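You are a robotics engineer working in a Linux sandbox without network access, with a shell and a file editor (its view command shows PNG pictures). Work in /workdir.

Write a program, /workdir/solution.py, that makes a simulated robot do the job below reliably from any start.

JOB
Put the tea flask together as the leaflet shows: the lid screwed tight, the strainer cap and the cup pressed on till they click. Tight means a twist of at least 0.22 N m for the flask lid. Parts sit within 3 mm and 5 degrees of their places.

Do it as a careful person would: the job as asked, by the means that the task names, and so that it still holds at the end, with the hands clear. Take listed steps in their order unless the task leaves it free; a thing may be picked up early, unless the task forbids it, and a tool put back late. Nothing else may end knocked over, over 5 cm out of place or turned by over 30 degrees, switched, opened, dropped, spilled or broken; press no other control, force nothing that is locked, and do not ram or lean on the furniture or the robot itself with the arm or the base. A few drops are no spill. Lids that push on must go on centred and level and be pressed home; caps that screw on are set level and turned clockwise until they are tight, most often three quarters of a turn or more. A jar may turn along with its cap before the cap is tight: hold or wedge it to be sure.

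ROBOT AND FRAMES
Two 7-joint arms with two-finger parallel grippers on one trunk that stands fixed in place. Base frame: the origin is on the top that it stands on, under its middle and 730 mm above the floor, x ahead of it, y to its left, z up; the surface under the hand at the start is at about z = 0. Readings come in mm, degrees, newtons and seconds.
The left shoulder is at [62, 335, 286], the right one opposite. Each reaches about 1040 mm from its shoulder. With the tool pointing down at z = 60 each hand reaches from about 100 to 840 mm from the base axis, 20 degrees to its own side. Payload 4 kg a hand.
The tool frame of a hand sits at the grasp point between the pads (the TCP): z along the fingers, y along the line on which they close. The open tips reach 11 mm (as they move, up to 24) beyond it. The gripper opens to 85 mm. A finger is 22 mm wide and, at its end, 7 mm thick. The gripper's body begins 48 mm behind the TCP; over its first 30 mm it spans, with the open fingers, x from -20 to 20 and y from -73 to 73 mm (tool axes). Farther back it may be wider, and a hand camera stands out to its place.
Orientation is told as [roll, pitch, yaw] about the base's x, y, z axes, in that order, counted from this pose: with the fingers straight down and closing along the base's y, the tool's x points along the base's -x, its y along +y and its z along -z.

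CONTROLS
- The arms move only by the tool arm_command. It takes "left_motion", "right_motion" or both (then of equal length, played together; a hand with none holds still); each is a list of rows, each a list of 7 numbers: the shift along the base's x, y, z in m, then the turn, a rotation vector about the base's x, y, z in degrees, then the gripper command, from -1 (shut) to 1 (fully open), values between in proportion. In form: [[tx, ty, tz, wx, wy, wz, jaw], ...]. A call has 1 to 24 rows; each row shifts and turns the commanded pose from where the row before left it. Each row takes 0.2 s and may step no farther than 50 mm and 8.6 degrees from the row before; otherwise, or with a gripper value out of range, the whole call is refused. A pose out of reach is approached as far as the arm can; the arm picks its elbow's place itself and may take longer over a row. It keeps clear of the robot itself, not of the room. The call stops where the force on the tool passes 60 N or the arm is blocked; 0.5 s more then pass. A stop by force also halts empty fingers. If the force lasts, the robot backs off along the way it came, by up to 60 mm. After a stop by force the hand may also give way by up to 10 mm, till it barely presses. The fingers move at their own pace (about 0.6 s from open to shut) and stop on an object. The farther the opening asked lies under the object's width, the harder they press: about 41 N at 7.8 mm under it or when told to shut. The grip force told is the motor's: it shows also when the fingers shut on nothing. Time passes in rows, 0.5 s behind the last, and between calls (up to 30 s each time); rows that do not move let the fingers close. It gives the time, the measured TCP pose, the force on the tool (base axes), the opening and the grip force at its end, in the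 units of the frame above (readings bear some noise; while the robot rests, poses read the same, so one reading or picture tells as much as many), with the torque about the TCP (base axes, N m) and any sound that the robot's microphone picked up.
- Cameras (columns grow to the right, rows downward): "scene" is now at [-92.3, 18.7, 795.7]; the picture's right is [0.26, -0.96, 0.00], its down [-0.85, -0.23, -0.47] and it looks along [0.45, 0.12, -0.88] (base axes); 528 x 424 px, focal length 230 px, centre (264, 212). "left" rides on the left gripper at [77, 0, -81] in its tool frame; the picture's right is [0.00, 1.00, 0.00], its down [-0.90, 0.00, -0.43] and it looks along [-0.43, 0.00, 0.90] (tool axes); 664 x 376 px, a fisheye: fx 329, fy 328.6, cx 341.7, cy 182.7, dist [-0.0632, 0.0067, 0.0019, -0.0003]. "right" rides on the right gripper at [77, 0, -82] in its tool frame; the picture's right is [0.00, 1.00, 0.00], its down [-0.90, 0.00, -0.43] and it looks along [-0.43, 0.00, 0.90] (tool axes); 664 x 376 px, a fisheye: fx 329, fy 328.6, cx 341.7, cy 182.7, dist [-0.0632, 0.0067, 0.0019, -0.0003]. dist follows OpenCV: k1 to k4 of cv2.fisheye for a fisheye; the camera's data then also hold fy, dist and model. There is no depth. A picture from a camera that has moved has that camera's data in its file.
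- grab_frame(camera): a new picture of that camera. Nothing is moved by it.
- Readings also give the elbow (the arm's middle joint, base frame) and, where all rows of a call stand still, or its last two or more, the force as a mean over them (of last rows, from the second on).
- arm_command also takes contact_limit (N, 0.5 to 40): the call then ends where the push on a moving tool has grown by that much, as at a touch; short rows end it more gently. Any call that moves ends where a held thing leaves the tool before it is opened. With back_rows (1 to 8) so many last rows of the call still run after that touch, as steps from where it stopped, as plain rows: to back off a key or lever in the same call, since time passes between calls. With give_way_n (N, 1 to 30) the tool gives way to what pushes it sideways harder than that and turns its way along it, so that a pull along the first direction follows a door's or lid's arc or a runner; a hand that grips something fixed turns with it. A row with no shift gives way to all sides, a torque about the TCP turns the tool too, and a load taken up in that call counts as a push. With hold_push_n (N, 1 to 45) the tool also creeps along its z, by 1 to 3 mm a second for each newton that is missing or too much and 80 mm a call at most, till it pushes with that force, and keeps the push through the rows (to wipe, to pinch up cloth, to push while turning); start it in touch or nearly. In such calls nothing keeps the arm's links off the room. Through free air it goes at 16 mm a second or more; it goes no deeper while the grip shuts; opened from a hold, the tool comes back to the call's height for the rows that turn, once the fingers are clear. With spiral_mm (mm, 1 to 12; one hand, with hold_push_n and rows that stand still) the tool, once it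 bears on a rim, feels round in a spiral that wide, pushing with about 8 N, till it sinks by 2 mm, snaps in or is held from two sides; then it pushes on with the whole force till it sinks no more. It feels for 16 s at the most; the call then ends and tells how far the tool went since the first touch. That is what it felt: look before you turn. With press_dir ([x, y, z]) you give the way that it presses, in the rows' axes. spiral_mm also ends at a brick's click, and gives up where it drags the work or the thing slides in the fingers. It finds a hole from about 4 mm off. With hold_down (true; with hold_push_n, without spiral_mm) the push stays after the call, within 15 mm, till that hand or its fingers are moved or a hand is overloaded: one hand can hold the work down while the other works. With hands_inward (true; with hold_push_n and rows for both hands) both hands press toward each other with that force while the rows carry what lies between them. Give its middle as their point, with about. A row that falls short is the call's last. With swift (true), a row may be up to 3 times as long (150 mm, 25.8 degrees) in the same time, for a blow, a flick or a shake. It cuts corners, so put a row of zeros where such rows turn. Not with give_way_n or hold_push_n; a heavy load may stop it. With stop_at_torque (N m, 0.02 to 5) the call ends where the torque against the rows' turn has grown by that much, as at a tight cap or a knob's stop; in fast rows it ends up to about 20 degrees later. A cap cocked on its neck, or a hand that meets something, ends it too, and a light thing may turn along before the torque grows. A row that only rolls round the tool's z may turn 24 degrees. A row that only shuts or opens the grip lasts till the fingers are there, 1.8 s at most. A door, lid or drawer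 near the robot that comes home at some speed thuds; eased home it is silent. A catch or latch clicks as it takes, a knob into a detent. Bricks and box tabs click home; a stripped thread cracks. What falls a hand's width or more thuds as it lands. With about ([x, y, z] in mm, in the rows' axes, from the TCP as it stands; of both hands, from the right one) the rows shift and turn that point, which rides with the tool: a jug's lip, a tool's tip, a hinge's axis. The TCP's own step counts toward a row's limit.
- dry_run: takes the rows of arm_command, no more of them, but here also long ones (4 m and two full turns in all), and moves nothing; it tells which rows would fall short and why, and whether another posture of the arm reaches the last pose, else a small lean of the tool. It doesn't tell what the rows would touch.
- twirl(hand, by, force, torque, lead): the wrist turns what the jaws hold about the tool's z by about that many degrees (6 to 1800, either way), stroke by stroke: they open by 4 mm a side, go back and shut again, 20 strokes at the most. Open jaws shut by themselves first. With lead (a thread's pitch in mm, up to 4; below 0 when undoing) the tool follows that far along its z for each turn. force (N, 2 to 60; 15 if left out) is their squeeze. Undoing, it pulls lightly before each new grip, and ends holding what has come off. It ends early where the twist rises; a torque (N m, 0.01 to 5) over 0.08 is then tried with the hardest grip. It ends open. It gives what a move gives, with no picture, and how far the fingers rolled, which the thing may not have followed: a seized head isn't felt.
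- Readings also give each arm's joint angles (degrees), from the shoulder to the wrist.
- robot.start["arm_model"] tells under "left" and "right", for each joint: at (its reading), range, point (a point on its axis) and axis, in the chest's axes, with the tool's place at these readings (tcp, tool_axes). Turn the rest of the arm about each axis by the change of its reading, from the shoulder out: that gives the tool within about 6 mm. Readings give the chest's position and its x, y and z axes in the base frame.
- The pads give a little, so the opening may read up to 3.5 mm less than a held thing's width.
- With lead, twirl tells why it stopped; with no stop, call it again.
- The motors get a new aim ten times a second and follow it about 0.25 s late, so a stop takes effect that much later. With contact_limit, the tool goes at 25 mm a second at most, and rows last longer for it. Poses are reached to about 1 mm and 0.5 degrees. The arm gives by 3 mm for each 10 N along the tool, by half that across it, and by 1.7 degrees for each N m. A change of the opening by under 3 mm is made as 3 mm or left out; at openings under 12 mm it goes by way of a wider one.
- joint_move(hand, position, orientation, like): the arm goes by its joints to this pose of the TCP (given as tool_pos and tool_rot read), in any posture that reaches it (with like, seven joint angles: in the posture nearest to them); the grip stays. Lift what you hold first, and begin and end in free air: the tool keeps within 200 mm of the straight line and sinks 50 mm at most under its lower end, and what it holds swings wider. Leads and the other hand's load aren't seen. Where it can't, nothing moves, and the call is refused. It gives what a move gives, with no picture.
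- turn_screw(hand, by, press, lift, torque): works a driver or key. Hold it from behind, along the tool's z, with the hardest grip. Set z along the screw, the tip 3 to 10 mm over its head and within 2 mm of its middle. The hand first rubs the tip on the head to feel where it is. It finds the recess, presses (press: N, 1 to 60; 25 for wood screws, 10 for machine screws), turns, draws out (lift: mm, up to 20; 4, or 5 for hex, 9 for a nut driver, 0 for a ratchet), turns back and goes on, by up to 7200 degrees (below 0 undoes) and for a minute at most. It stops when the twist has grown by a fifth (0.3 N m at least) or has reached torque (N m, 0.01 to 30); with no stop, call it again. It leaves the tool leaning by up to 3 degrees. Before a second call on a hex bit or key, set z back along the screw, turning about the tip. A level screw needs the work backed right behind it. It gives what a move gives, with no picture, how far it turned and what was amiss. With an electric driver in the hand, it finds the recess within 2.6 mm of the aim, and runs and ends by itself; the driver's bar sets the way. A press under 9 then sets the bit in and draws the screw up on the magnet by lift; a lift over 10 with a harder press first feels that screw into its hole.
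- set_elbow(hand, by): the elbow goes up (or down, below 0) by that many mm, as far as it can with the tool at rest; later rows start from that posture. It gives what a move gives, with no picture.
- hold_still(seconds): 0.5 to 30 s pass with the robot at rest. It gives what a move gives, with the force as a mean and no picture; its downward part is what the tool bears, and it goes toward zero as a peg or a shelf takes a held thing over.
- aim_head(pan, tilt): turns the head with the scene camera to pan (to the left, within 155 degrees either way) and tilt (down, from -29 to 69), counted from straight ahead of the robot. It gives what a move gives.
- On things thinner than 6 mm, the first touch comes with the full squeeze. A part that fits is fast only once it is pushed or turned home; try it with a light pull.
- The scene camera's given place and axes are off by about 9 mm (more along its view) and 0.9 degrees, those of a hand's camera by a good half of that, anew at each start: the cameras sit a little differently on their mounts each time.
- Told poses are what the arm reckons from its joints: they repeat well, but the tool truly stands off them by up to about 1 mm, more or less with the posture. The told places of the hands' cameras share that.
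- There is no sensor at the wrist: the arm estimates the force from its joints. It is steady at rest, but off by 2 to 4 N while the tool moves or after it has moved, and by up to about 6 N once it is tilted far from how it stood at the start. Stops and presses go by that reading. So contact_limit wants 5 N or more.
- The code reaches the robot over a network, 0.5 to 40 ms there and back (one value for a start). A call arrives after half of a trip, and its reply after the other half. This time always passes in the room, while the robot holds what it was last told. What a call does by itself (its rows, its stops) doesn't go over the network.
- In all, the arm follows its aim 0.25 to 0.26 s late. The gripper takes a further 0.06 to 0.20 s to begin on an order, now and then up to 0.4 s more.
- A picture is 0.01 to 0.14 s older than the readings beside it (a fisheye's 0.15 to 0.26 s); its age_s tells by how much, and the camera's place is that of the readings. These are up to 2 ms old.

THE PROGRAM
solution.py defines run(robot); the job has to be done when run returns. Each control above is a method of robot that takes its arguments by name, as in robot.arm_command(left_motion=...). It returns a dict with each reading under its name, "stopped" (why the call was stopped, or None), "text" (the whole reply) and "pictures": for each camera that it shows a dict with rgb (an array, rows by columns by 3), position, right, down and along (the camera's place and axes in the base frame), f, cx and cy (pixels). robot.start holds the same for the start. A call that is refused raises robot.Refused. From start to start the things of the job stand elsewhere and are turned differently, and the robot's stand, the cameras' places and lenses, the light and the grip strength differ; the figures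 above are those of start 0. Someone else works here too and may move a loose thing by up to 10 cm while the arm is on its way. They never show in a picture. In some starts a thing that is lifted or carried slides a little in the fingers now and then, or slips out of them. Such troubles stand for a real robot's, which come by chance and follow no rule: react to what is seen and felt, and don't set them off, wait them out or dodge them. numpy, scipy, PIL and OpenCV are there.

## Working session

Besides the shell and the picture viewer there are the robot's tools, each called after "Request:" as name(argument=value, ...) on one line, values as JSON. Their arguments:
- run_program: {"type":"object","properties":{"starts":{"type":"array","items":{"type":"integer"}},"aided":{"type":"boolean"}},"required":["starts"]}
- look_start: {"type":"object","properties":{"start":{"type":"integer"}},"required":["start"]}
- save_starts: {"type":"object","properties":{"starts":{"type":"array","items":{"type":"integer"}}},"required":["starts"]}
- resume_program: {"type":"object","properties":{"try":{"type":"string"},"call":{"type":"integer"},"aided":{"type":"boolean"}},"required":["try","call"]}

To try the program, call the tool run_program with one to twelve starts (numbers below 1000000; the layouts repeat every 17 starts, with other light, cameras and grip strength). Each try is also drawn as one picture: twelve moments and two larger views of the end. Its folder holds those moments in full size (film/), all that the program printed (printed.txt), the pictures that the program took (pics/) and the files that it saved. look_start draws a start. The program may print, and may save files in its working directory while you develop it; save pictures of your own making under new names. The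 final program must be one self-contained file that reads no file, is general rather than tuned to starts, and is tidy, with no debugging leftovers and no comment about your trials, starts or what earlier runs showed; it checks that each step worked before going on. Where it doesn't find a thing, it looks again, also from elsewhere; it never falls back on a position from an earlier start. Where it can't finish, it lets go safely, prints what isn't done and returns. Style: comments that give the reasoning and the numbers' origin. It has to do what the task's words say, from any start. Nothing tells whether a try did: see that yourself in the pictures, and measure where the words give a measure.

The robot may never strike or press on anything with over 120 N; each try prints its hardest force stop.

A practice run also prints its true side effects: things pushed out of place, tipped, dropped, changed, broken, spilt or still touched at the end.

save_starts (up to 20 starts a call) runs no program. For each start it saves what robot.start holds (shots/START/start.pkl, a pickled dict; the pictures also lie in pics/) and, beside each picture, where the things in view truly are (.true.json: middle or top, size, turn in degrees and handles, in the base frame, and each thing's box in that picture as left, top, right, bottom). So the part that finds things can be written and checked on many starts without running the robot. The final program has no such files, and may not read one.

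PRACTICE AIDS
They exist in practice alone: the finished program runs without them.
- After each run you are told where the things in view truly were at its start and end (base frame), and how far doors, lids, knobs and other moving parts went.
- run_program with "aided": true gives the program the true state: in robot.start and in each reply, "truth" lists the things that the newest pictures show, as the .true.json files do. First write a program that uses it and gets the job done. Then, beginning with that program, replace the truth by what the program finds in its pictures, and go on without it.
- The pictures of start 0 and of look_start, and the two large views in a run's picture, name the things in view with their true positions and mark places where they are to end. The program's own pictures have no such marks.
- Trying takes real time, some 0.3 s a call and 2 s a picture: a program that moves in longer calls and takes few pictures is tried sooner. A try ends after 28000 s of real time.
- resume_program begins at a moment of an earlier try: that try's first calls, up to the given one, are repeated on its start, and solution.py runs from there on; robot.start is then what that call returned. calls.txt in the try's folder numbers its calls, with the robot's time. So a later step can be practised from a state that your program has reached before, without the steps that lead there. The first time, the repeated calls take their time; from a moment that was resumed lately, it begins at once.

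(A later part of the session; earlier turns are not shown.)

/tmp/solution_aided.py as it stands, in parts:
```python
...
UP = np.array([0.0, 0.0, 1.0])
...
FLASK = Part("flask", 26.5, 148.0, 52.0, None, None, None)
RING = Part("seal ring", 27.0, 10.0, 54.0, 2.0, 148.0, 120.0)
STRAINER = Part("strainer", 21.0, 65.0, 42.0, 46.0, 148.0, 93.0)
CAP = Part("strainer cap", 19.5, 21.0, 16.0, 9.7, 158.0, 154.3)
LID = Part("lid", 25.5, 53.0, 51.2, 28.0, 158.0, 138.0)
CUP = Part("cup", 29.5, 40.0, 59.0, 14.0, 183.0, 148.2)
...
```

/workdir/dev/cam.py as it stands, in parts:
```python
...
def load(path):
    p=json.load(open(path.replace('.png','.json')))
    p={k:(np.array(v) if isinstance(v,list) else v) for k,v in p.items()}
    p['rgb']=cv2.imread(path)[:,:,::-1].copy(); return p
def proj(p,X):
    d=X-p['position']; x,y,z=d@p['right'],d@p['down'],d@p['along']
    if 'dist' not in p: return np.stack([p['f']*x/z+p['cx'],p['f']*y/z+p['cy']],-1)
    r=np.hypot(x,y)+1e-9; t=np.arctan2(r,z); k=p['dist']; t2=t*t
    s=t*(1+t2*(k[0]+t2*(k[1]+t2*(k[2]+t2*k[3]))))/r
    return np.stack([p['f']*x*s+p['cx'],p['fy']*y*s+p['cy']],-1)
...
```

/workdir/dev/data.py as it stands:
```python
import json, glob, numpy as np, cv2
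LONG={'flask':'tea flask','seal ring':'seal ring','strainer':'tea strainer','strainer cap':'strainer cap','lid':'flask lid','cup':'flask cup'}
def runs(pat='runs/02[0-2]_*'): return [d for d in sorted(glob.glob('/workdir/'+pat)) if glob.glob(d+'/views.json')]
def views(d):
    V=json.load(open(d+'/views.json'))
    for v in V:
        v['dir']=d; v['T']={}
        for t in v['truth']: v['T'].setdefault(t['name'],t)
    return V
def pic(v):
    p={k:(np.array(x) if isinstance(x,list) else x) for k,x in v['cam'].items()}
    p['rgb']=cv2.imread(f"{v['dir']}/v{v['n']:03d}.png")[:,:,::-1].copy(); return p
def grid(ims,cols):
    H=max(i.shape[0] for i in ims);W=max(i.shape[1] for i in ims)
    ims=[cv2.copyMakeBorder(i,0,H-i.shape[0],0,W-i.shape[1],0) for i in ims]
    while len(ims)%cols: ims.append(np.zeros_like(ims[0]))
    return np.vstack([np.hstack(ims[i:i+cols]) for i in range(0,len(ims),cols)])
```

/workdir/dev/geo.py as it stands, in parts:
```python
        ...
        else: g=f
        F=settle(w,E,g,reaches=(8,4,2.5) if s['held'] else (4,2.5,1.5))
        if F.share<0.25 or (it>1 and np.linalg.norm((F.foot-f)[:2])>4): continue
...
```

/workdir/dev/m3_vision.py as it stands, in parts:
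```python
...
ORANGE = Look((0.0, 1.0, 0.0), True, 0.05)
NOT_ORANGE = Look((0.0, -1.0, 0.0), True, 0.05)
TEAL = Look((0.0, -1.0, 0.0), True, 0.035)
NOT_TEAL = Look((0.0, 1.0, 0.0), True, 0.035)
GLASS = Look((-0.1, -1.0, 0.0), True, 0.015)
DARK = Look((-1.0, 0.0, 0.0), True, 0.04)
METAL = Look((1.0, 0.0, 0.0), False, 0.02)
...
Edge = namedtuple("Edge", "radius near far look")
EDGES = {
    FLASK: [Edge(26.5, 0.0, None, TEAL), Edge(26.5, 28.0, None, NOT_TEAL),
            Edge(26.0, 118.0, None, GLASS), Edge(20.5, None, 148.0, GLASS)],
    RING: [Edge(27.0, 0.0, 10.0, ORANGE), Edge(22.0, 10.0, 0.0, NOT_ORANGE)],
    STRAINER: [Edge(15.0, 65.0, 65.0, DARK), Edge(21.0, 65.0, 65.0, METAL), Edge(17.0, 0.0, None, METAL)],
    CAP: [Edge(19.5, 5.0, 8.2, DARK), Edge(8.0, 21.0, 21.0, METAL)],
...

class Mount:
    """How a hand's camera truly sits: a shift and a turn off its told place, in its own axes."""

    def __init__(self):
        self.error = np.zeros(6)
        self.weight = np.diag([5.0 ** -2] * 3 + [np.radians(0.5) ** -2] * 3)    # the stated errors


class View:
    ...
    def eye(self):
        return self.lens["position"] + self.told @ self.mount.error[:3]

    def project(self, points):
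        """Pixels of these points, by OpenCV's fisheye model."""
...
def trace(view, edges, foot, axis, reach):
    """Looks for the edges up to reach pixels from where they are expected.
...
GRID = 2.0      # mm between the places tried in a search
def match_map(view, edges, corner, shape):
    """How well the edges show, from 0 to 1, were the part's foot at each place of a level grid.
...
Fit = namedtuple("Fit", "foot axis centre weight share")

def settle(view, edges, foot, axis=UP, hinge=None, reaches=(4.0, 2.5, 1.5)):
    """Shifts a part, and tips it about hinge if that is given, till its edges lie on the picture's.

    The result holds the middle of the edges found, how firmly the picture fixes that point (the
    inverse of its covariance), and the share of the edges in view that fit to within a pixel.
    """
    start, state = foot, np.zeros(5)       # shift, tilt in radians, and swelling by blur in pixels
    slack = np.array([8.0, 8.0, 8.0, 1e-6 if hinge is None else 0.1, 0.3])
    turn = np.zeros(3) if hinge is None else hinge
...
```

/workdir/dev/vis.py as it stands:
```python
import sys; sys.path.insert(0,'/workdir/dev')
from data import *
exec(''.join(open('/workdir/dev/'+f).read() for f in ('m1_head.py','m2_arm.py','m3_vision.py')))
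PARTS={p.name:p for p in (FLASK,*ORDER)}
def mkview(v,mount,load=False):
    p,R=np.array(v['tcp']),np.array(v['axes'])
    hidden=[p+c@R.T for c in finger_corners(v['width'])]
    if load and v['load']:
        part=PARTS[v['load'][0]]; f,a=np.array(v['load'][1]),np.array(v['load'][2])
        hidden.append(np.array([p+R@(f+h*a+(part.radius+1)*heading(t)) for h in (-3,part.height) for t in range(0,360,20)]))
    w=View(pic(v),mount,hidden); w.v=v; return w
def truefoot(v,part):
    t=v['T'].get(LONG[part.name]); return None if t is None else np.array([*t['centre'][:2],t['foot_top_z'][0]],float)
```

View /tmp/m.png

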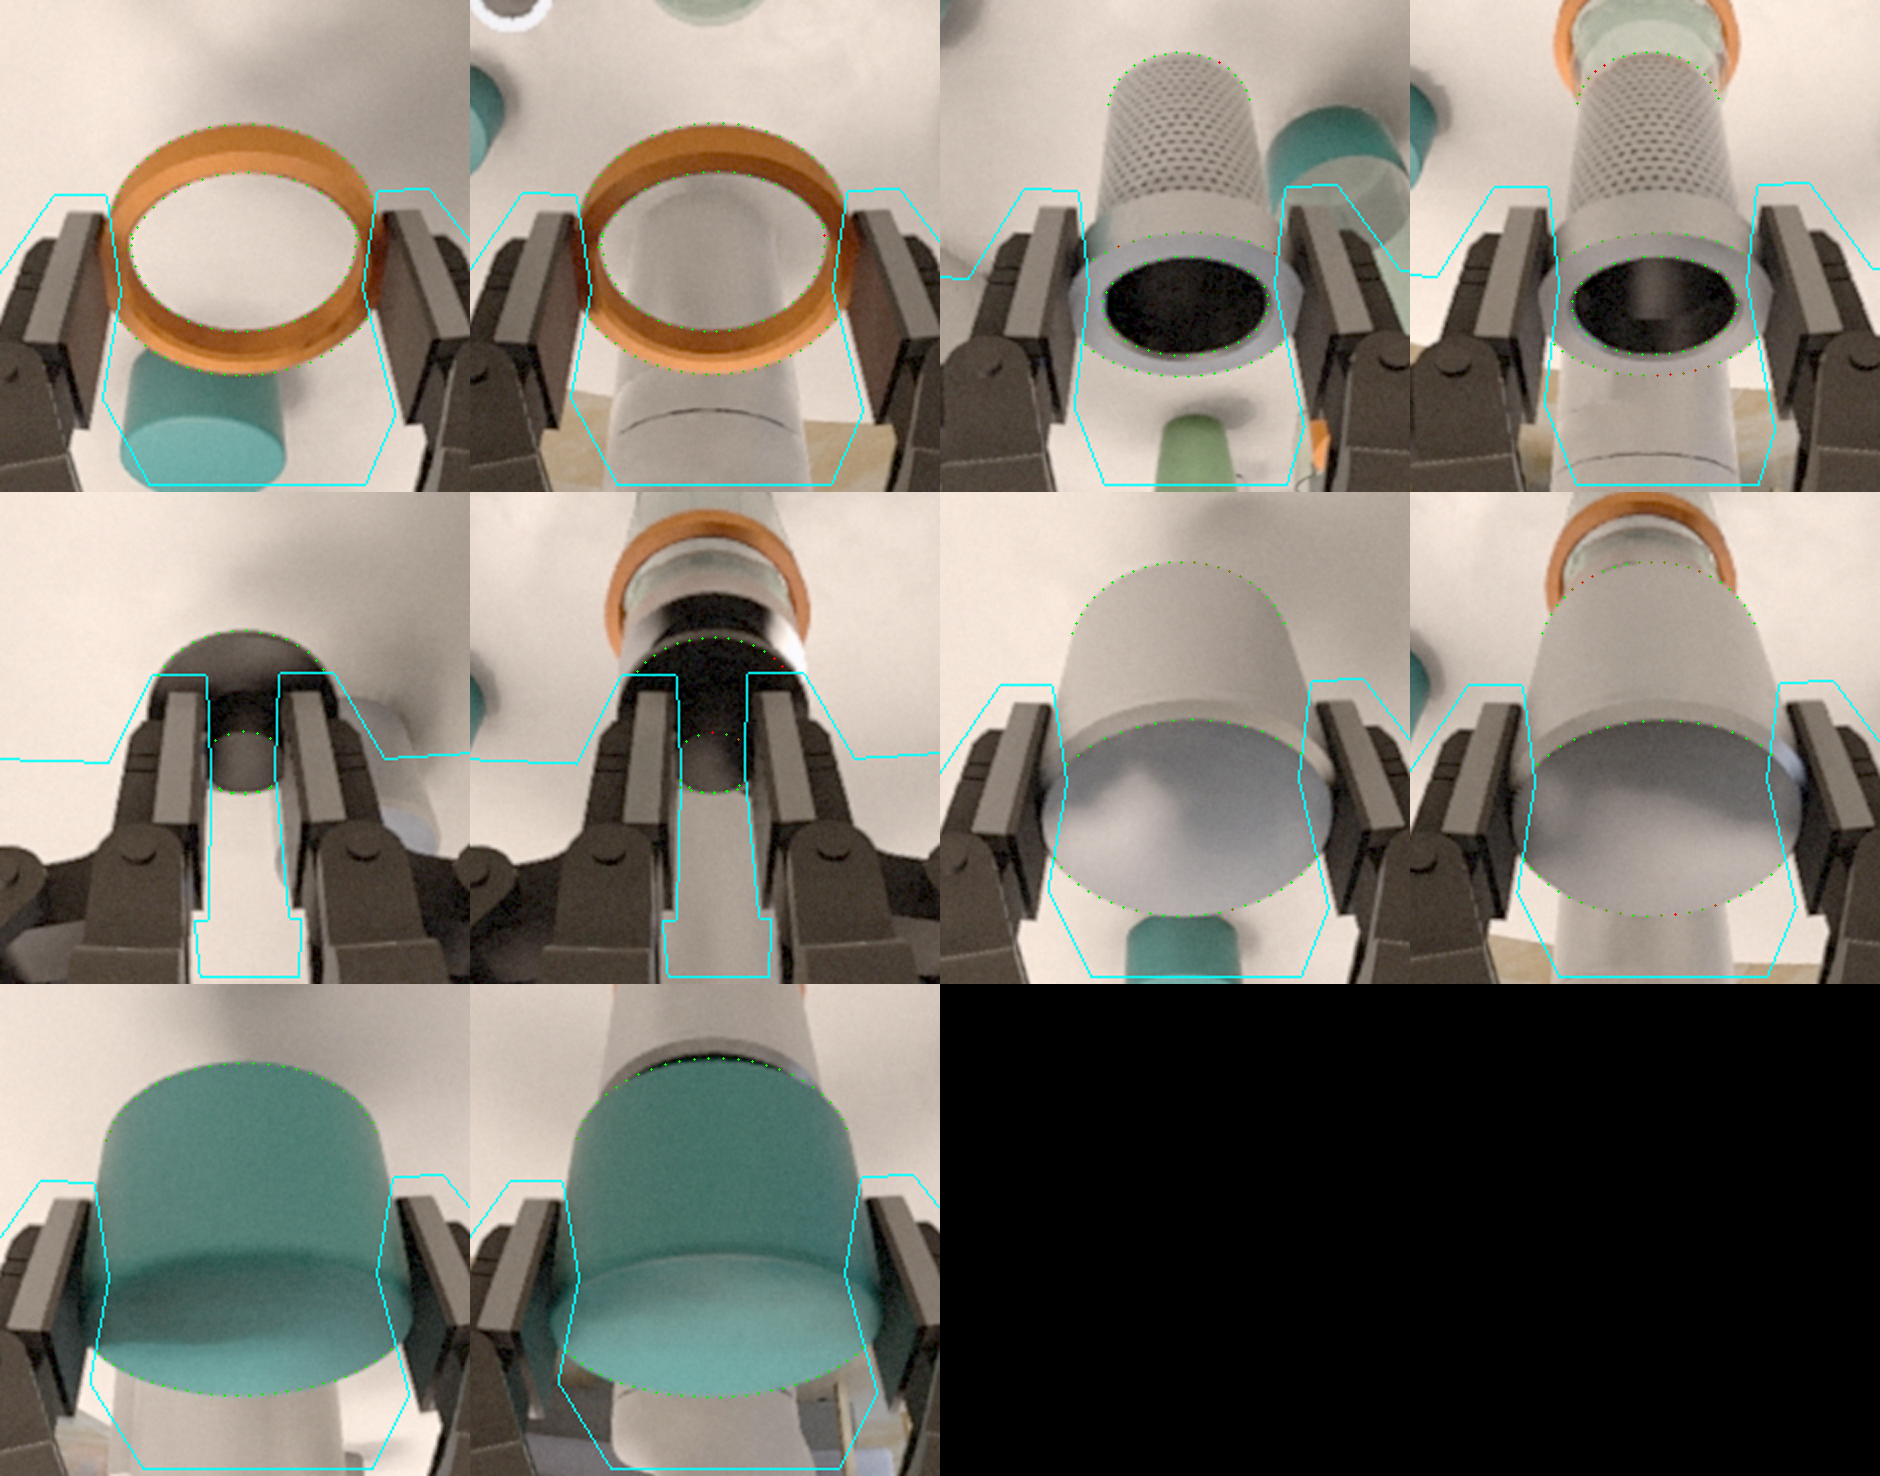

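```bash
cd /workdir && python3 - <<'E'
s=open('dev/m3_vision.py').read()
a=s.index("EDGES = {"); b=s.index("class Mount")
s=s[:a]+'''EDGES = {       # fitted to pictures of the parts
    FLASK: [Edge(27.3, 19.4, None, TEAL), Edge(25.6, 29.9, None, NOT_TEAL),
            Edge(26.1, 117.6, None, GLASS), Edge(21.1, None, 146.3, GLASS)],
    RING: [Edge(26.8, 0.4, 9.9, ORANGE), Edge(22.2, 9.0, 1.7, NOT_ORANGE)],
    STRAINER: [Edge(14.6, 63.9, 63.9, DARK), Edge(21.1, 65.0, 65.0, METAL), Edge(17.6, 4.6, None, METAL)],
    CAP: [Edge(19.1, 4.0, 7.6, DARK), Edge(7.6, 20.8, 20.8, METAL)],
    LID: [Edge(23.8, 53.0, 53.0, METAL), Edge(25.5, -0.8, None, METAL)],
    CUP: [Edge(28.6, 1.0, 39.0, TEAL)],
}


'''+s[b:]
a=s.index("def settle")
s=s[:a]+'''def settle(view, edges, foot, axis=UP, frame=np.eye(3), slack=(8.0, 8.0, 8.0, 1e-3), reaches=(4.0, 2.5, 1.5)):
    """Shifts and tips a part till its edges lie on the picture's.

    Slack is how far it may be off along the frame's three axes, and in degrees about the second.
    The result holds the middle of the edges found, how firmly the picture fixes that point (the
    inverse of its covariance), and the share of the edges in view that fit to within a pixel.
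    """
    state = np.zeros(5)       # the shift, the tilt, and by how many pixels blur swells the outline
    firm = np.diag(np.array([*slack, 0.3]) ** -2.0)
    pivot = foot + axis * max(edge.far or edge.near for edge in edges)     # about where the jaws hold
    fit = Fit(foot, axis, foot, np.zeros((3, 3)), 0.0)
    for reach in reaches:
        points, normals, found, strength, _ = trace(view, edges, fit.foot, fit.axis, reach)
        if strength.sum() < 6.0:
            return fit._replace(share=0.0)
        points, found = fit.foot + points, found - state[4]
        nudges = [*frame.T, np.cross(np.radians(frame[:, 1]), points - pivot)]
        moves = [view.project(points + nudge) - view.project(points) for nudge in nudges]
        slopes = np.column_stack([*np.sum(normals * moves, axis=2), np.ones(len(points))])
        step = np.zeros(5)
        for tolerance in np.geomspace(reach, max(0.5, reach / 3), 5):
            weights = strength / (1 + ((found - slopes @ step) / tolerance) ** 2) ** 2 / 0.5 ** 2
            normal = slopes.T @ (weights[:, None] * slopes) + firm
            step = np.linalg.solve(normal, slopes.T @ (weights * found) - firm @ state)
        state = state + step
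        turn = Rotation.from_rotvec(state[3] * frame[:, 1], degrees=True)
        fit = Fit(pivot + frame @ state[:3] + turn.apply(foot - pivot), turn.apply(axis),
                  np.average(points, axis=0, weights=weights) + frame @ step[:3],
                  frame @ np.linalg.inv(np.linalg.inv(normal)[:3, :3]) @ frame.T,
                  np.mean(strength * (np.abs(found - slopes @ step) < 1.0)))
    return fit
'''
open('dev/m3_vision.py','w').write(s)
E
sed -i 's/F=settle(w,E,g,reaches=/F=settle(w,E,g,reaches=/' dev/geo.py; python3 dev/geo.py | cut -c1-60 | head -15
cat > /tmp/g.py <<'E'
exec(open('/workdir/dev/vis.py').read())
import pickle; M=pickle.load(open('/workdir/dev/mounts.pkl','rb'))
for d in runs():
  V=views(d)
  if len(V)<60 or d.endswith('020_start4'): continue
  print(d[-11:]); line=''
  for v in V:
    if not v['load']:
        if line: print(line)
        line=''; continue
    m=Mount(); m.error=M[(d,v['side'])]; w=mkview(v,m); part=PARTS[v['load'][0]]
    p,R=np.array(v['tcp']),np.array(v['axes'])
    if v['tag'][0]=='fetch': f0,a0=np.array(v['load'][1]),np.array(v['load'][2]); line=part.name[-5:]
    f=p+R@f0; a=R@a0
    def sc(z):
        _,_,fo,st,_=trace(w,EDGES[part],f+z*R[:,2],a,3.0); return np.sum(st*np.exp(-(fo/2)**2))
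    z=max(np.arange(-14,15.),key=sc)
    F=settle(w,EDGES[part],f+z*R[:,2],a,R,(2,.5,5,3),(5,3,2))
    top=(F.foot+F.axis*part.height-f-a*part.height)@R
    line+=' |%4.1f %4.1f %4.1f %4.1f %2.0f'%(*top,np.degrees((F.axis-a)@R)[0],F.share*10)
E
python3 /tmp/g.py
```

```text
482 sightings
flask 0 [27.34, 18.89, None] n st 0.68 fit 0.65 b +0.05±0.31
flask 1 [25.61, 29.2, None] n st 0.61 fit 0.59 b -0.07±0.21
flask 2 [26.14, 116.82, None] n st 0.66 fit 0.62 b -0.00±0.2
flask 3 [21.06, None, 145.54] f st 0.64 fit 0.59 b -0.04±0.3
seal ring 0 [26.78, -0.33, 9.09] f st 0.82 fit 0.82 b +0.02±
seal ring 1 [22.18, 8.17, 0.95] f st 0.89 fit 0.88 b +0.17±0
strainer 0 [14.61, 63.11, 63.11] f st 0.94 fit 0.79 b +0.16±
strainer 1 [21.06, 64.24, 64.24] f st 0.82 fit 0.80 b +0.05±
strainer 2 [17.62, 3.94, None] n st 0.76 fit 0.65 b -0.11±0.
strainer cap 0 [19.12, 3.17, 6.82] f st 0.97 fit 0.97 b -0.0
strainer cap 1 [7.59, 20.01, 20.01] f st 0.90 fit 0.67 b -0.
lid 0 [23.81, 52.23, 52.23] f st 0.94 fit 0.88 b +0.11±0.17 
lid 1 [25.53, -1.62, None] n st 0.78 fit 0.69 b -0.07±0.34 |
cup 0 [28.61, 0.18, 38.27] f st 0.94 fit 0.94 b -0.04±0.09 |
/020_start0
 ring | 0.5  0.9  0.7  0.0  8 | 0.0  0.9  1.5  0.5  9 |-0.8  1.4  0.4  0.2  8 | 0.6  0.3  0.4  0.3  9 | 0.4  0.4  1.1  0.3  8 | 0.4  0.3  0.5  0.4  8 | 0.9  0.5  0.1  0.0  8
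ainer | 1.4 -0.5 -0.6 -0.8  8 | 0.1 -0.2  1.3  0.2  8 |-1.0  1.0  1.5  0.1  8 | 1.0  0.4 -1.2  0.7  8 | 1.9  0.7 -3.0  2.1  8 | 3.9  0.5 -4.8  1.6  7 | 2.1  0.5 -2.4  2.9  6
r cap | 0.3  0.7 -0.0 -0.1  8 |-0.0  1.0  1.1  0.1  9 |-1.5  1.1  1.9  0.7  8 |-0.2  0.4  1.4 -0.9  8 |-0.3  0.1  1.5 -0.4  8 |-3.0  0.3  4.5 -0.1  8 | 3.5  0.4 -3.0 -0.4  7
lid |-0.1  1.0  1.5 -0.3  9 |-0.5  0.6  1.7 -0.1  9 |-1.2  1.4  1.0 -0.3  9 | 0.3  0.6  1.0 -0.2  9 |-0.2  0.7  1.3 -0.0  8 |-0.4  0.5  1.1 -0.3  8 | 0.0  0.2  1.2 -0.1  9
021_start11
 ring | 1.6  0.5 -0.2  0.2  8 | 0.3 -0.1  1.4  1.0  9 | 1.1 -0.1  0.7  0.3  8 | 0.8  0.1  1.3  0.8  9 | 1.0 -0.0  1.5  0.7  8 | 1.0  0.1  0.9  0.2  8 | 1.4  0.3  0.5  0.4  8
ainer |-0.5 -0.0  1.8 -0.2  9 | 0.2 -0.1  1.4 -0.8  9 | 0.2  0.4  0.6 -0.8  8 | 0.2 -0.2  1.0 -0.5  8 | 0.3  0.1  1.1 -0.7  9 | 0.0  0.3  1.0 -0.8  9 |-0.5 -0.3  2.0  0.3  8
r cap | 0.2 -0.2  1.0 -0.3  8 |-0.1 -0.3  1.6 -0.1  8 |-0.4 -0.0  1.1 -0.2 10 | 0.3 -0.1  0.9 -0.5  9 | 0.4 -0.1  1.3 -0.2  9 |-2.1 -0.3  3.7 -0.5  7 | 0.5  0.3  1.1 -0.5  6
lid |-1.0 -0.1  1.5 -0.3  9 |-0.6  0.1  1.3 -0.1  9 |-0.6 -0.1  1.0 -0.1  9 |-0.4 -0.1  0.9 -0.3  9 |-0.4 -0.0  1.3 -0.2  9 |-0.7 -0.2  1.7 -0.3  7 |-0.2 -0.1  1.0 -0.6  8
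cup | 1.4 -0.4  0.3  1.0  9 | 2.0 -0.6  0.6  1.7  9 | 3.7 -0.3  0.0  3.0  9 | 2.7 -0.2 -0.1  3.1  8 | 2.3 -0.4  0.3  2.7  9 | 2.9 -0.4  0.0  3.2  9 | 2.5 -0.3  0.2  2.5  9
/021_start4
 ring |-1.0  0.1  0.8  0.3  8 |-1.5  0.1  1.7  0.7  9 |-0.8 -1.1  2.3  1.4  8 |-1.4 -0.2  1.6  0.9  9 |-1.5 -0.3  1.4  1.1  8 |-1.3 -0.1  1.0  0.3  9 |-0.4 -0.3  0.5  0.1  7
ainer |-1.3  0.6  1.4  0.3  9 |-1.2  0.1  1.3 -0.2  9 |-0.3 -1.1  2.0 -0.0  9 |-1.3  0.0  1.6 -0.1  8 |-1.1 -0.2  1.1 -0.3  8 |-1.0 -0.1  0.7 -0.5  8 |-2.1  0.2  2.2  0.8  8
r cap |-2.4 -0.1  2.4  2.3  6 |-3.3 -0.1  3.5  2.2  8 |-1.6 -1.3  2.4  1.3 10 |-2.9 -0.1  2.0  1.1  9 |-1.3 -0.2 -1.4 -2.4  6 | 1.5 -0.8  8.7 -0.5  7 | 2.5 -0.3 -3.1  0.9  9
lid |-1.7 -1.4  1.6 -0.4  9 |-1.7 -1.4  1.8 -0.3 10 |-1.0 -1.5  1.5 -0.3  8 |-2.2 -0.3  1.3 -0.2  8 | 1.3 -0.3 -5.5  1.3  4 |-2.6 -0.2  1.5 -0.1  8 |-2.3 -0.6  1.2 -0.3  9
cup |-0.1  0.3  0.8  2.1  8 | 0.6  0.0  0.5  2.0  8 | 2.2 -1.5  0.5  2.5  6 | 2.2  0.1 -0.2  3.7  7 | 0.6  0.2  0.8  2.5  8 | 1.5 -0.1  0.2  3.3  8 | 0.7 -0.3  0.4  2.7  8
/021_start9
 ring | 0.3  0.4  0.3 -0.1  9 |-0.2  0.2  0.9  0.5  9 | 0.4 -0.2 -5.2  0.1  9 |-0.0  0.3 -5.5  0.2  9 | 0.1  0.2 -5.6  0.4  9 |-0.1  0.1 -5.9  0.3  9 | 0.8  0.1 -6.4  0.0  8
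ainer |-1.3  0.3  1.1 -0.4  9 |-1.3 -0.1  1.0 -0.5  9 |-0.5 -0.3  0.7 -1.0  9 |-1.9  0.3  1.2 -0.3  8 |-1.4  0.5  0.8 -0.6  9 |-1.5  0.5  1.1 -0.9  8 |-1.6  0.6  1.2 -0.7  8
r cap |-0.3  0.2  0.1 -0.3  9 |-0.8  0.1  0.7  0.1  9 |-0.7 -0.1  2.8  1.6  8 |-1.4  0.3  1.9  0.5  9 |-1.2 -0.0  2.0  0.5  9 |-3.4  0.1  4.1  0.0  8 | 4.3  0.4 -5.2 -1.1  8
lid |-0.7  0.4  1.5 -0.2  9 |-1.0  0.3  1.4 -0.2  9 |-0.2 -0.4  1.3 -0.3  9 |-0.9  0.1  1.1 -0.3  9 |-1.2  0.2  1.4 -0.2  9 |-0.8  0.0  1.2 -0.2  8 |-1.1  0.2  1.2 -0.4  9
cup | 1.6  0.1  0.3  0.7  9 | 2.3  0.3 -0.0  2.0  9 | 3.6 -0.3  2.2  2.3  9 | 2.7  0.4  2.1  1.7  7 | 2.8  0.2  2.4  1.1  9 | 2.8  0.4  2.4  1.4  9 | 2.8  0.2  2.2  2.0  9
022_start18
 ring | 0.3 -0.3  0.6 -0.2  7 |-0.2 -0.5  1.3  0.3  8 | 0.2  0.3 -1.7  0.4  8 |-0.5 -0.7 -1.6  0.3  9 |-0.4 -0.6 -2.0  0.4  9 |-0.2 -0.7 -2.0 -0.1  9 | 1.0 -0.3 -3.3 -0.5  6
ainer |-0.8  0.5  1.7 -0.1  9 | 0.1  0.5  1.1 -0.7  9 |-1.5  0.4  0.7 -0.1  8 |-0.2  0.8 -2.1 -0.8  9 |-0.2  0.8 -1.8 -0.7  9 |-0.2  0.9 -1.5 -1.0  9 |-0.6  0.9 -0.8 -0.0  8
r cap |-0.5  0.8  3.4  1.5  7 |-0.2  0.3  2.8  0.8  9 |-1.0  0.2  7.0  0.3  9 |-0.3  0.6  7.2  0.1  8 |-0.8  0.5  7.6  0.6  8 |-2.5  0.1  9.4 -0.8  8 | 0.3  0.2 10.5  0.2  5
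lid |-0.2  0.8  1.3 -0.5  9 |-0.4  0.5  1.5 -0.4 10 |-0.5  0.2  0.5 -0.1  8 | 0.7  0.7  0.9 -0.5  9 |-0.1  0.7  1.4 -0.2  9 | 0.2  1.1  0.7 -0.6  8 | 0.5  0.7  1.0 -0.6 10
cup | 2.0  0.6  0.4  0.9  9 | 2.5  0.6  0.8  1.4  9 | 2.5  0.2  0.3  3.4  8 | 3.7  1.0  0.1  2.6  7 | 1.8  0.6  0.5  0.6  9 | 2.5  1.1  0.1  1.6  9 | 2.4  1.0  0.4  1.4  9
022_start20
 ring | 0.7  0.5 -0.5  0.1  8 |-0.1  0.1  1.2  1.5  6 |-0.6 -0.6  1.3  1.3  7 | 0.2  0.4  0.8  0.8  8 | 0.4  0.2  0.6  0.8  7 | 0.4  0.3 -0.1  0.6  8 | 0.5  0.4  0.1  0.4  7
ainer | 0.3  0.1  1.7 -0.2  7 | 0.7  0.4  1.4 -0.8  7 | 0.1 -0.4  1.4 -0.6  7 | 0.7  0.4  1.7 -0.8  7 | 0.5  0.4  1.8 -0.6  8 | 0.0  0.4  1.8 -0.4  8 | 0.7  0.0  1.3 -0.9  8
r cap |-0.3  0.7  2.0  2.2  8 |-0.7  0.3  2.3  1.9 10 |-1.0  0.7  2.9  1.7  9 |-0.8  0.3  2.7  1.7 10 |-0.7  0.7  2.7  1.9 10 |-2.6  0.5  4.8  2.5  6 |-0.6  0.4  2.5  1.8  9
lid | 0.2  0.2  1.2 -0.4  9 | 0.2  0.4  1.4 -0.4  9 |-0.5 -0.0  0.6 -0.7  9 | 0.8  0.3  0.5 -0.5  9 | 0.5  0.3  0.9 -0.2  9 | 0.8  0.2  0.3 -1.0  8 | 0.1  0.8  0.7 -0.7  9
cup | 2.1  0.8  0.5  1.4  8 | 2.2  0.4  0.1  0.6  7 | 2.5 -0.3 -0.1  2.3  7 | 3.9  0.6 -0.6  3.5  7 | 2.2  0.5  0.1  0.8  9 | 2.4  0.6 -0.2  1.5  9 | 2.7  0.7  0.2  0.8  8
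022_start27
 ring |-0.2  0.1 -0.4  0.3  8 |-0.3  0.0  0.3  0.7  8 |-0.3 -0.1  0.3  1.1  9 |-0.9  0.2  0.7  2.0  8 |-0.6  0.2  0.3  1.6  8 |-0.6  0.1  0.2  2.3  8 |-0.4 -0.1 -0.4  1.9  7
ainer |-0.6 -0.2  0.3  0.4  8 | 1.0 -0.0 -1.0 -0.3  9 |-0.1 -0.1  0.4  0.3  9 |-0.8 -0.0  0.5  0.2  8 |-0.0  0.0 -0.4 -0.4  8 | 0.1 -0.3 -0.7 -0.5  8 |-0.5 -0.3 -0.1 -0.0  7
r cap | 0.6  0.1 -0.4  0.1  8 |-0.4 -0.1  0.6  0.4 10 |-1.1  0.1  2.6  1.2  9 |-1.0 -0.1  1.1  0.3  9 |-1.1  0.2  1.6  0.7  8 |-3.8 -0.0  4.2  0.3  8 |-0.9  0.1 -2.5 -5.5  7
lid |-0.3 -0.1  0.6 -0.2  9 |-0.8 -0.1  0.6 -0.1  9 | 0.1 -0.0  0.0 -0.1  8 |-0.5 -0.2  0.2 -0.2  9 |-1.0  0.1  0.6 -0.1  9 |-0.4  0.1  0.4 -0.3  8 |-0.3 -0.1  0.4 -0.3  9
cup | 1.0  0.1 -0.2  1.4  8 | 1.1 -0.1 -0.5  2.0  9 | 1.6 -0.2 -1.2  2.0  8 | 1.0 -0.0 -1.7  1.3  9 | 1.1 -0.0 -1.7  1.4  8 | 2.5  0.2 -1.5  3.3  7 | 1.4 -0.0 -1.2  1.2  9
022_start29
 ring |-0.2 -0.6  0.4  0.1  8 |-0.7 -0.5  1.6  0.9  9 |-0.3  0.6  1.1  2.1  7 |-0.9 -0.9  1.4  1.2  8 |-1.1 -0.8  1.6  1.4  8 |-0.5 -1.2  1.3  0.9  9 | 0.5 -0.6 -0.2  0.1  7
ainer |-0.9 -0.2  1.2  0.3  7 |-1.2 -0.6  1.1  0.2  6 | 0.3 -0.4 -1.0 -0.9  6 |-2.2 -1.3  1.7  0.1  8 |-2.3 -1.1  1.7  0.1  8 |-2.0 -1.2  1.9  0.1  7
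r cap |-1.4 -0.3  3.5  1.7  6 |-2.1 -0.6  3.5  1.1  9 |-2.2  0.3  2.7  0.1  9 |-2.0 -0.7  3.1  0.9  9 |-2.3 -0.8  3.4  1.0  9 |-4.6 -0.6  5.3  0.2  7 | 4.0 -0.5 -4.3 -0.9  8
lid |-0.2 -0.6  0.9 -0.4  9 |-0.4 -0.3  1.4 -0.4  8 |-0.1  0.7  0.5 -0.5  9 |-0.0 -0.6  0.6 -0.8  9 |-0.3 -0.8  1.0 -0.3  9 |-0.2 -0.4  1.3 -0.3  7 |-0.0 -1.0  1.0 -0.8  9
cup | 2.0 -0.4  0.2  0.5  8 | 2.3 -0.7  0.1  0.5  8 | 3.0  1.1 -0.6  1.9  6 | 3.0 -0.4 -0.0  2.4  6 | 1.8 -0.8  0.5  0.7  8 | 1.9 -0.9  0.2  1.2  9 | 2.1 -0.6  0.4  1.2  9
022_start30
 ring | 1.6  0.0  0.3 -0.1  8 | 1.3  0.1  1.4  0.3  9 | 0.7 -0.1  1.8  1.3  8 | 1.3  0.2  1.1  0.7  9 | 1.6  0.0  0.9  0.3  9 | 1.3  0.1  1.2  0.4  8 | 1.7  0.4  0.8  0.2  7
ainer |-0.8 -0.4  1.6 -0.2  9 |-0.4 -0.7  1.4 -0.4  9 | 0.8  0.2  0.7 -1.0  9 |-1.0 -0.8  1.8  0.0  8 |-0.4 -0.6  0.8 -0.5  9 |-0.6 -0.7  1.1 -0.4  9 |-1.8 -1.0  2.0  0.4  8
r cap | 0.0 -0.9  0.8  0.1  8 |-0.7 -0.7  1.9  0.0  9 |-0.4  0.1  3.3  1.4  9 |-1.0 -1.0  2.0  0.3 10 |-0.9 -0.7  1.8  0.4 10 | 0.8  0.5  4.1  1.9  4 | 3.7 -0.6 -3.1 -1.0  7
lid |-1.7  0.3  1.4 -0.4  9 |-2.0  0.1  1.7 -0.3 10 |-1.2 -0.5  1.3 -0.3  8 |-1.5  0.5  1.2 -0.3 10 |-1.6  0.1  1.7 -0.1  9 |-1.5  0.2  1.7 -0.2  8 |-1.2  0.5  1.8 -0.5 10
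cup | 1.2 -0.7  0.7  1.4  8 | 1.3 -1.1  0.7  1.8  9 | 2.1 -0.0  1.0  1.7  9 | 2.1 -0.6  0.8  3.2  8 | 1.1 -0.6  0.9  1.7  9 | 1.4 -0.8  0.6  2.5  9 | 1.3 -0.5  0.2  1.8  9
022_start33
 ring |-0.5 -0.3  0.2  0.0  9 |-0.7 -0.2  1.3  0.5  9 |-0.3 -0.4  0.6  0.3  9 |-0.6 -0.1  0.2  0.3  9 |-0.6 -0.3  0.6  0.5  9 |-0.5 -0.3  0.3  0.6  9 |-0.0  0.0 -0.8  0.1  8
ainer |-0.9 -0.2  0.8 -0.5  8 |-0.9  0.1 10.7 -0.2  8 |-0.7 -0.6 10.8 -0.4  8 |-1.5 -0.5 11.6  0.2  8 |-1.2 -0.4 11.1 -0.1  7 |-1.3 -0.4 11.6 -0.2  8 |-1.4 -0.5 11.2 -0.4  8
r cap |-2.4 -0.2  2.7 -0.2  7 |-3.1 -0.3  3.9 -0.9  8 |-2.1 -0.5  2.4 -2.0  7 | 3.3  0.2 -12.5 -1.5  5 | 1.8 -0.2 -10.3 -0.5  6 |-0.4 -0.1 -6.2  1.8  7 | 3.0 -0.3 -4.0 -3.6  8
lid |-1.5  0.1  1.4 -0.2 10 |-1.3 -0.3  1.2 -0.2 10 | 0.2 -0.4 -2.9  0.0  9 |-0.4 -0.2 -2.2 -0.1  9 |-1.2 -0.3 -2.3  0.1  9 |-0.6 -0.2 -2.4 -0.0  9 |-0.6 -0.4 -2.1 -0.3  9
cup | 1.6  0.2 -0.5  0.9  8 | 1.0  0.1  0.2  2.5  9 | 1.9 -0.2 -0.1  1.7  9 | 1.4  0.3 -0.2  1.8  9 | 1.3 -0.3 -0.2  1.6  8 | 2.4 -0.1 -0.4  2.8  9 | 1.5 -0.4 -0.1  1.8  9
```

```bash
cd /workdir && cat > /tmp/g.py <<'E'
exec(open('/workdir/dev/vis.py').read())
ims=[]
for d in ['022_start33','021_start4','022_start30','022_start29']:
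  V=views('/workdir/runs/'+d)
  for v in V:
    if v['load'] and v['load'][0]=='strainer cap':
        im=(255*(pic(v)['rgb'][140:320,275:405,::-1]/255.)**.6).astype(np.uint8); ims.append(cv2.resize(im,None,fx=2,fy=2,interpolation=cv2.INTER_CUBIC))
cv2.imwrite('/tmp/m.png',grid(ims,7))
E
python3 /tmp/g.py
```

```text
(no output)
```

View /tmp/m.png

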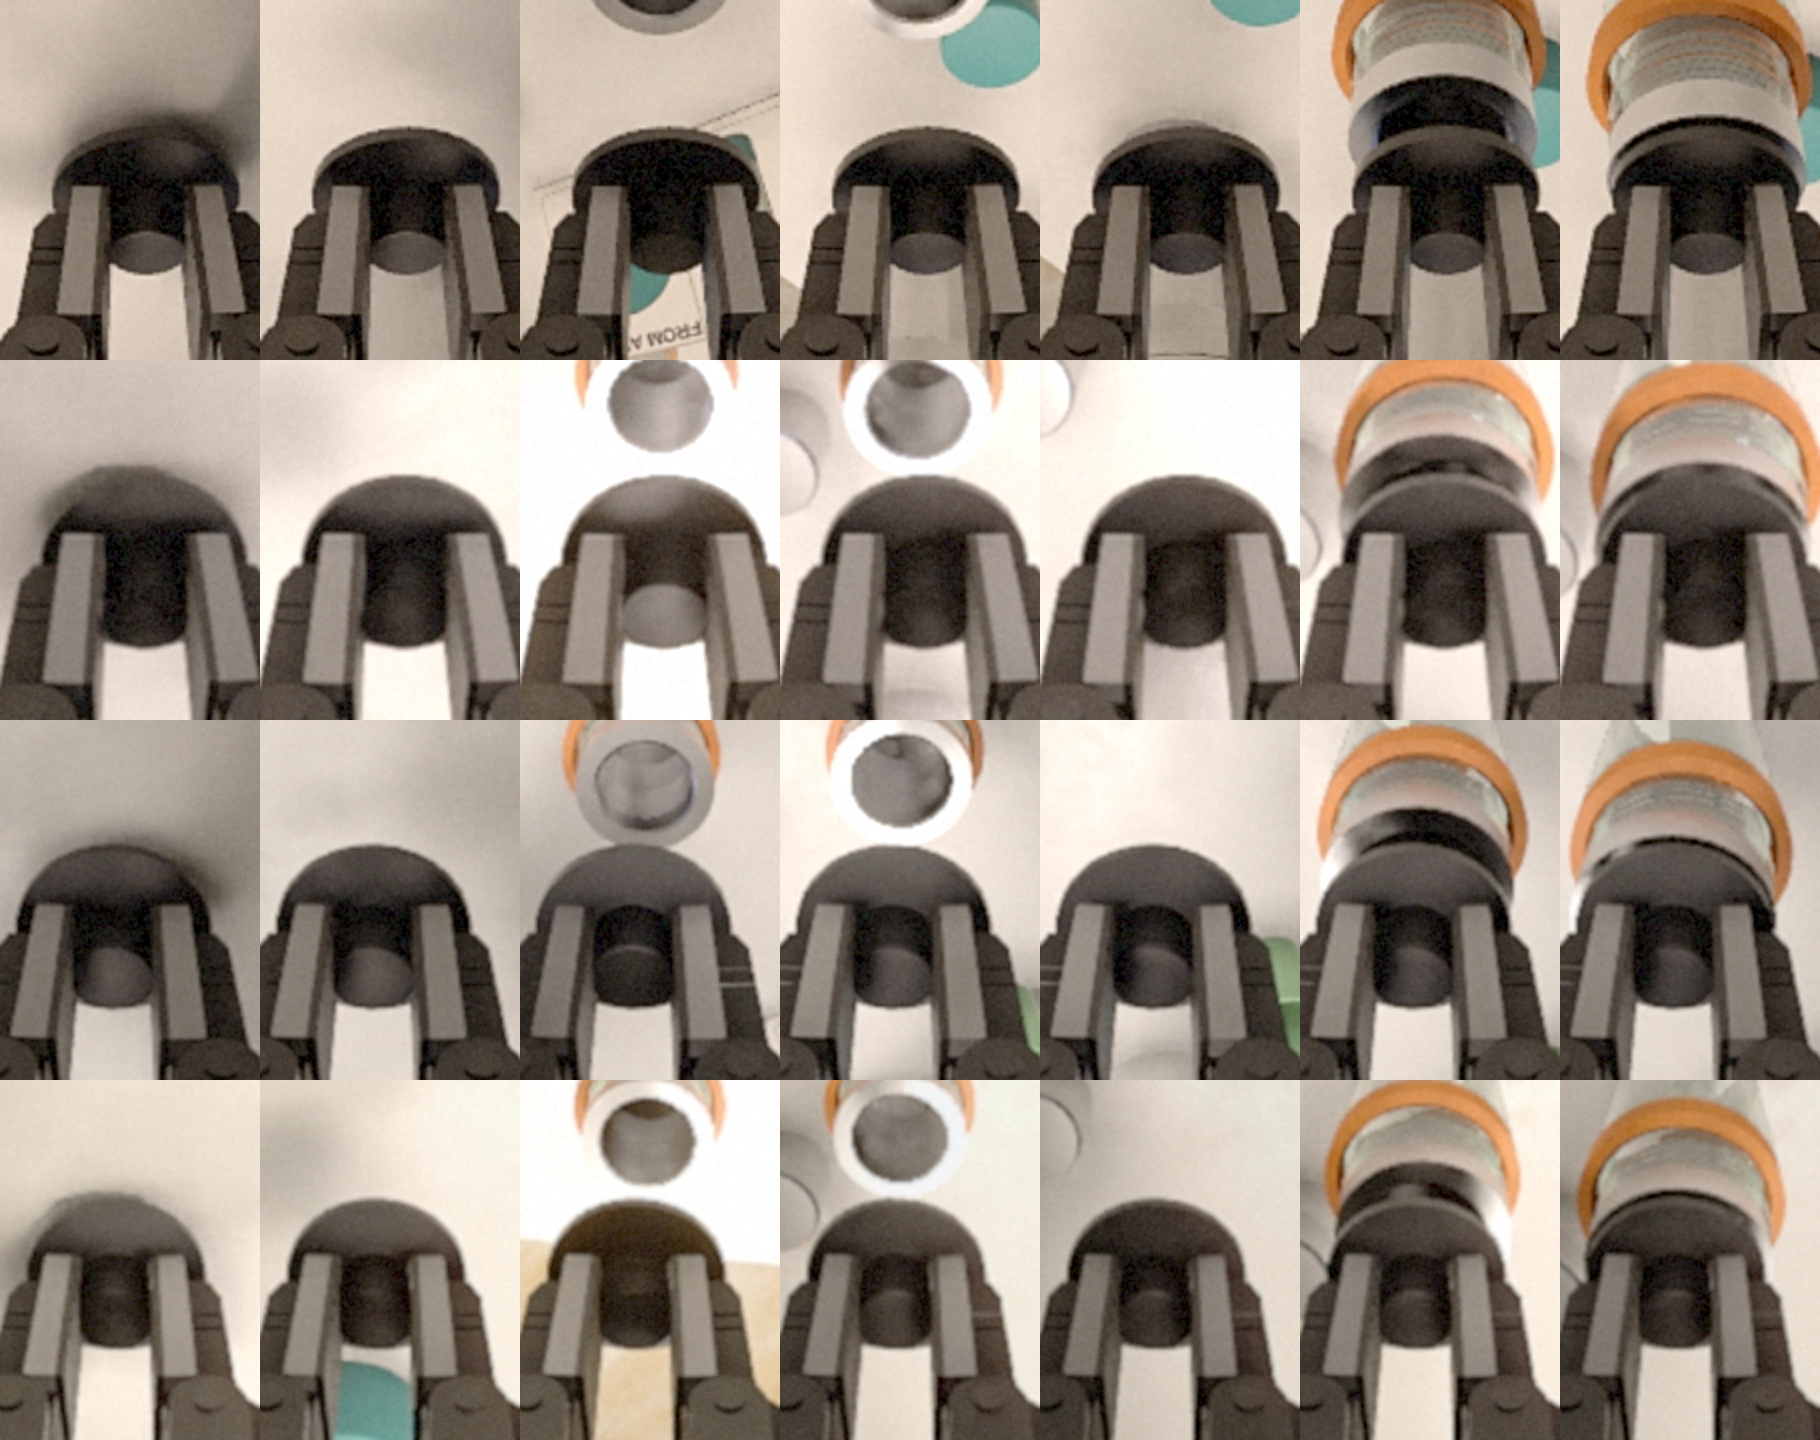

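```bash
cd /workdir && python3 - <<'E'
s=open('dev/m3_vision.py').read()
s=s.replace("Edge(7.6, 20.8, 20.8, METAL)]","Edge(7.6, None, 20.8, DARK)]").replace("CUP: [Edge(28.6, 1.0, 39.0, TEAL)]","CUP: [Edge(29.4, 0.0, None, TEAL), Edge(28.3, None, 39.5, TEAL)]")
open('dev/m3_vision.py','w').write(s)
E
python3 dev/geo.py | head -16
cat > /tmp/s.py <<'E'
exec(open('/workdir/dev/vis.py').read())
import time
def votes(part,ws,corner,shape,tol):
    total,weight=np.zeros(shape),np.zeros(shape)
    xs,ys=np.meshgrid(corner[0]+GRID*np.arange(shape[0]),corner[1]+GRID*np.arange(shape[1]),indexing='ij')
    k=cv2.getStructuringElement(cv2.MORPH_ELLIPSE,(2*tol+1,)*2)
    for w in ws:
        m,s=match_map(w,EDGES[part],corner,shape); near=1/(1+(np.hypot(xs-w.eye[0],ys-w.eye[1])/400)**4)
        total+=near*cv2.dilate(m,k); weight+=near*s
    return cv2.GaussianBlur(total/(weight+0.7),(0,0),tol/2)
corner=np.array([-100.,-600,0]); shape=(500,800)
for d in runs():
  V=views(d)
  if len(V)<60 or d.endswith('020_start4'): continue
  T={}
  for v in V[:11][::-1]: T.update(v['T'])
  t=time.time(); ws=[mkview(v,Mount()) for v in V[:8]]; out=[]
  for part in PARTS.values():
    sc=votes(part,ws,corner,shape,5); f=np.array(T[LONG[part.name]]['centre'][:2])
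    i,j=((f-corner[:2])/GRID).astype(int); a=sc[i-8:i+9,j-8:j+9].max(); sc[max(0,i-15):i+16,j-15:j+16]=0
    p=corner[:2]+GRID*np.array(np.unravel_index(sc.argmax(),shape))
    near=min((t for v in V for t in v['truth'] if v['n']<11),key=lambda t:np.linalg.norm(t['centre'][:2]-p)); dd=np.linalg.norm(near['centre'][:2]-p)
    out.append(f"{part.name[-4:]} {a:.2f}/{sc.max():.2f} {near['name'][:3]+near['name'][-4:] if dd<50 else p.astype(int)}")
  print(d[-11:],' | '.join(out),round(time.time()-t),flush=True)
E
python3 /tmp/s.py
```

```text
482 sightings
flask 0 [27.34, 18.96, None] n st 0.68 fit 0.65 b +0.05±0.31
flask 1 [25.61, 29.29, None] n st 0.61 fit 0.60 b -0.07±0.21
flask 2 [26.14, 116.93, None] n st 0.66 fit 0.62 b +0.00±0.22
flask 3 [21.06, None, 145.64] f st 0.64 fit 0.59 b -0.04±0.31
seal ring 0 [26.79, -0.22, 9.2] f st 0.82 fit 0.82 b +0.02±0.14 | fH st 0.86 fit 0.83 b -0.12±0.13 | n st 0.85 fit 0.85 b +0.11±0.16 | nH st 0.87 fit 0.84 b -0.13±0.20
seal ring 1 [22.18, 8.28, 1.06] f st 0.89 fit 0.88 b +0.17±0.27 | fH st 0.86 fit 0.78 b -0.51±0.28 | n st 0.82 fit 0.82 b +0.02±0.30 | nH st 0.88 fit 0.75 b -0.43±0.27
strainer 0 [14.61, 63.21, 63.21] f st 0.94 fit 0.79 b +0.16±0.58 | fH st 0.96 fit 0.84 b -0.12±0.66 | n st 0.94 fit 0.79 b +0.16±0.58 | nH st 0.96 fit 0.84 b -0.12±0.66
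strainer 1 [21.06, 64.35, 64.35] f st 0.82 fit 0.80 b +0.05±0.16 | fH st 0.95 fit 0.84 b +0.03±0.26 | n st 0.82 fit 0.80 b +0.05±0.16 | nH st 0.95 fit 0.84 b +0.03±0.26
strainer 2 [17.62, 4.03, None] n st 0.76 fit 0.65 b -0.11±0.32 | nH st 0.84 fit 0.58 b +0.18±0.20
strainer cap 0 [19.09, 3.27, 7.04] f st 0.97 fit 0.97 b -0.08±0.14 | fH st 0.87 fit 0.72 b +0.31±0.47 | n st 0.94 fit 0.93 b -0.05±0.20 | nH st 0.92 fit 0.76 b -0.06±0.24
strainer cap 1 [8.29, None, 19.15] f st 0.45 fit 0.39 b +0.66±0.85 | fH st 0.97 fit 0.70 b +0.05±0.26
lid 0 [23.81, 52.33, 52.33] f st 0.94 fit 0.88 b +0.11±0.18 | fH st 0.96 fit 0.90 b -0.42±0.24 | n st 0.94 fit 0.88 b +0.11±0.18 | nH st 0.96 fit 0.90 b -0.42±0.24
lid 1 [25.53, -1.55, None] n st 0.78 fit 0.69 b -0.07±0.34 | nH st 0.87 fit 0.82 b -0.14±0.10
cup 0 [28.44, -0.3, None] n st 0.74 fit 0.65 b -0.25±0.27 | nH st 0.83 fit 0.72 b +0.34±0.11
cup 1 [28.66, None, 38.29] f st 0.94 fit 0.94 b -0.04±0.09 | fH st 0.92 fit 0.89 b +0.08±0.08
/020_start0 lask 0.35/0.16 fla cup | ring 0.36/0.11 tealask | iner 0.52/0.52 str cap |  cap 0.59/0.34 gue cup | lid 0.60/0.57 gue cup | cup 0.68/0.39 [448 -28] 9
021_start11 lask 0.36/0.14 fla cup | ring 0.33/0.10 fla cup | iner 0.63/0.43 gue cup |  cap 0.57/0.32 teainer | lid 0.54/0.52 gue cup | cup 0.66/0.33 [440 -14] 9
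/021_start4 lask 0.28/0.20 [558  94] | ring 0.35/0.08 tealask | iner 0.55/0.47 str cap |  cap 0.57/0.28 teainer | lid 0.57/0.39 gue cup | cup 0.71/0.36 [608 130] 9
/021_start9 lask 0.28/0.12 [ 88 618] | ring 0.26/0.10 tealask | iner 0.59/0.42 gue cup |  cap 0.57/0.44 teainer | lid 0.52/0.63 gue cup | cup 0.68/0.27 tealask 8
022_start18 lask 0.30/0.28 [470 102] | ring 0.25/0.12 [390 174] | iner 0.63/0.55 str cap |  cap 0.57/0.30 teainer | lid 0.66/0.40 str cap | cup 0.68/0.39 [502 130] 9
022_start20 lask 0.26/0.22 fla cup | ring 0.28/0.08 [516 186] | iner 0.53/0.31 gue cup |  cap 0.52/0.46 teainer | lid 0.60/0.38 teainer | cup 0.63/0.37 [632 136] 9
022_start27 lask 0.24/0.21 fla cup | ring 0.33/0.09 fla cup | iner 0.50/0.50 str cap |  cap 0.62/0.34 gue cup | lid 0.63/0.59 dimlass | cup 0.68/0.17 tealask 9
022_start29 lask 0.15/0.19 [538  90] | ring 0.25/0.08 tealask | iner 0.62/0.43 str cap |  cap 0.51/0.25 teainer | lid 0.50/0.48 teainer | cup 0.64/0.37 [568 122] 9
022_start30 lask 0.28/0.17 [156 126] | ring 0.29/0.08 fla cup | iner 0.51/0.30 str cap |  cap 0.60/0.30 teainer | lid 0.55/0.44 tealask | cup 0.51/0.28 [484  48] 9
022_start33 lask 0.35/0.26 [154 514] | ring 0.29/0.10 tealask | iner 0.56/0.50 str cap |  cap 0.56/0.38 gue cup | lid 0.56/0.57 dimlass | cup 0.65/0.25 tealask 9
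```

```bash
cd /workdir && cat > /tmp/g.py <<'E'
exec(open('/workdir/dev/vis.py').read())
from cam import proj
def patch(p,c,z,h=50,s=1.3):
    A,B=np.meshgrid(np.arange(-h,h,1/s),np.arange(-h,h,1/s))
    uv=proj(p,np.stack([c[0]+A,c[1]-B,z+0*A],-1)).astype(np.float32)
    return cv2.remap(p['rgb'][:,:,::-1],uv[...,0],uv[...,1],cv2.INTER_CUBIC)
rng=np.random.default_rng(0); ims=[]
for name,z,n,lim in(('dimpled guest glass',56,42,230),('guest cup',72,28,230),('tall guest glass',100,14,260),('tea flask',60,42,600)):
    c=[]
    for d in runs():
        for v in views(d):
            for t in v['truth']:
                if t['name']==name and np.linalg.norm(np.array(t['centre'][:2])-v['cam']['position'][:2])<lim and (name!='tea flask' or v['n']<11):
                    px=proj({k:np.array(x) for k,x in v['cam'].items()},np.array(t['centre'],float))
                    if 60<px[0]<600 and 30<px[1]<235: c.append((v,t))
    for i in rng.permutation(len(c))[:n]: ims.append(patch(pic(c[i][0]),c[i][1]['centre'],z,*( (90,130/180) if name=='tea flask' else (50,1.3))))
    while len(ims)%14: ims.append(ims[0]*0)
cv2.imwrite('/tmp/m.png',grid(ims,14))
E
python3 /tmp/g.py
```

```text
(no output)
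```

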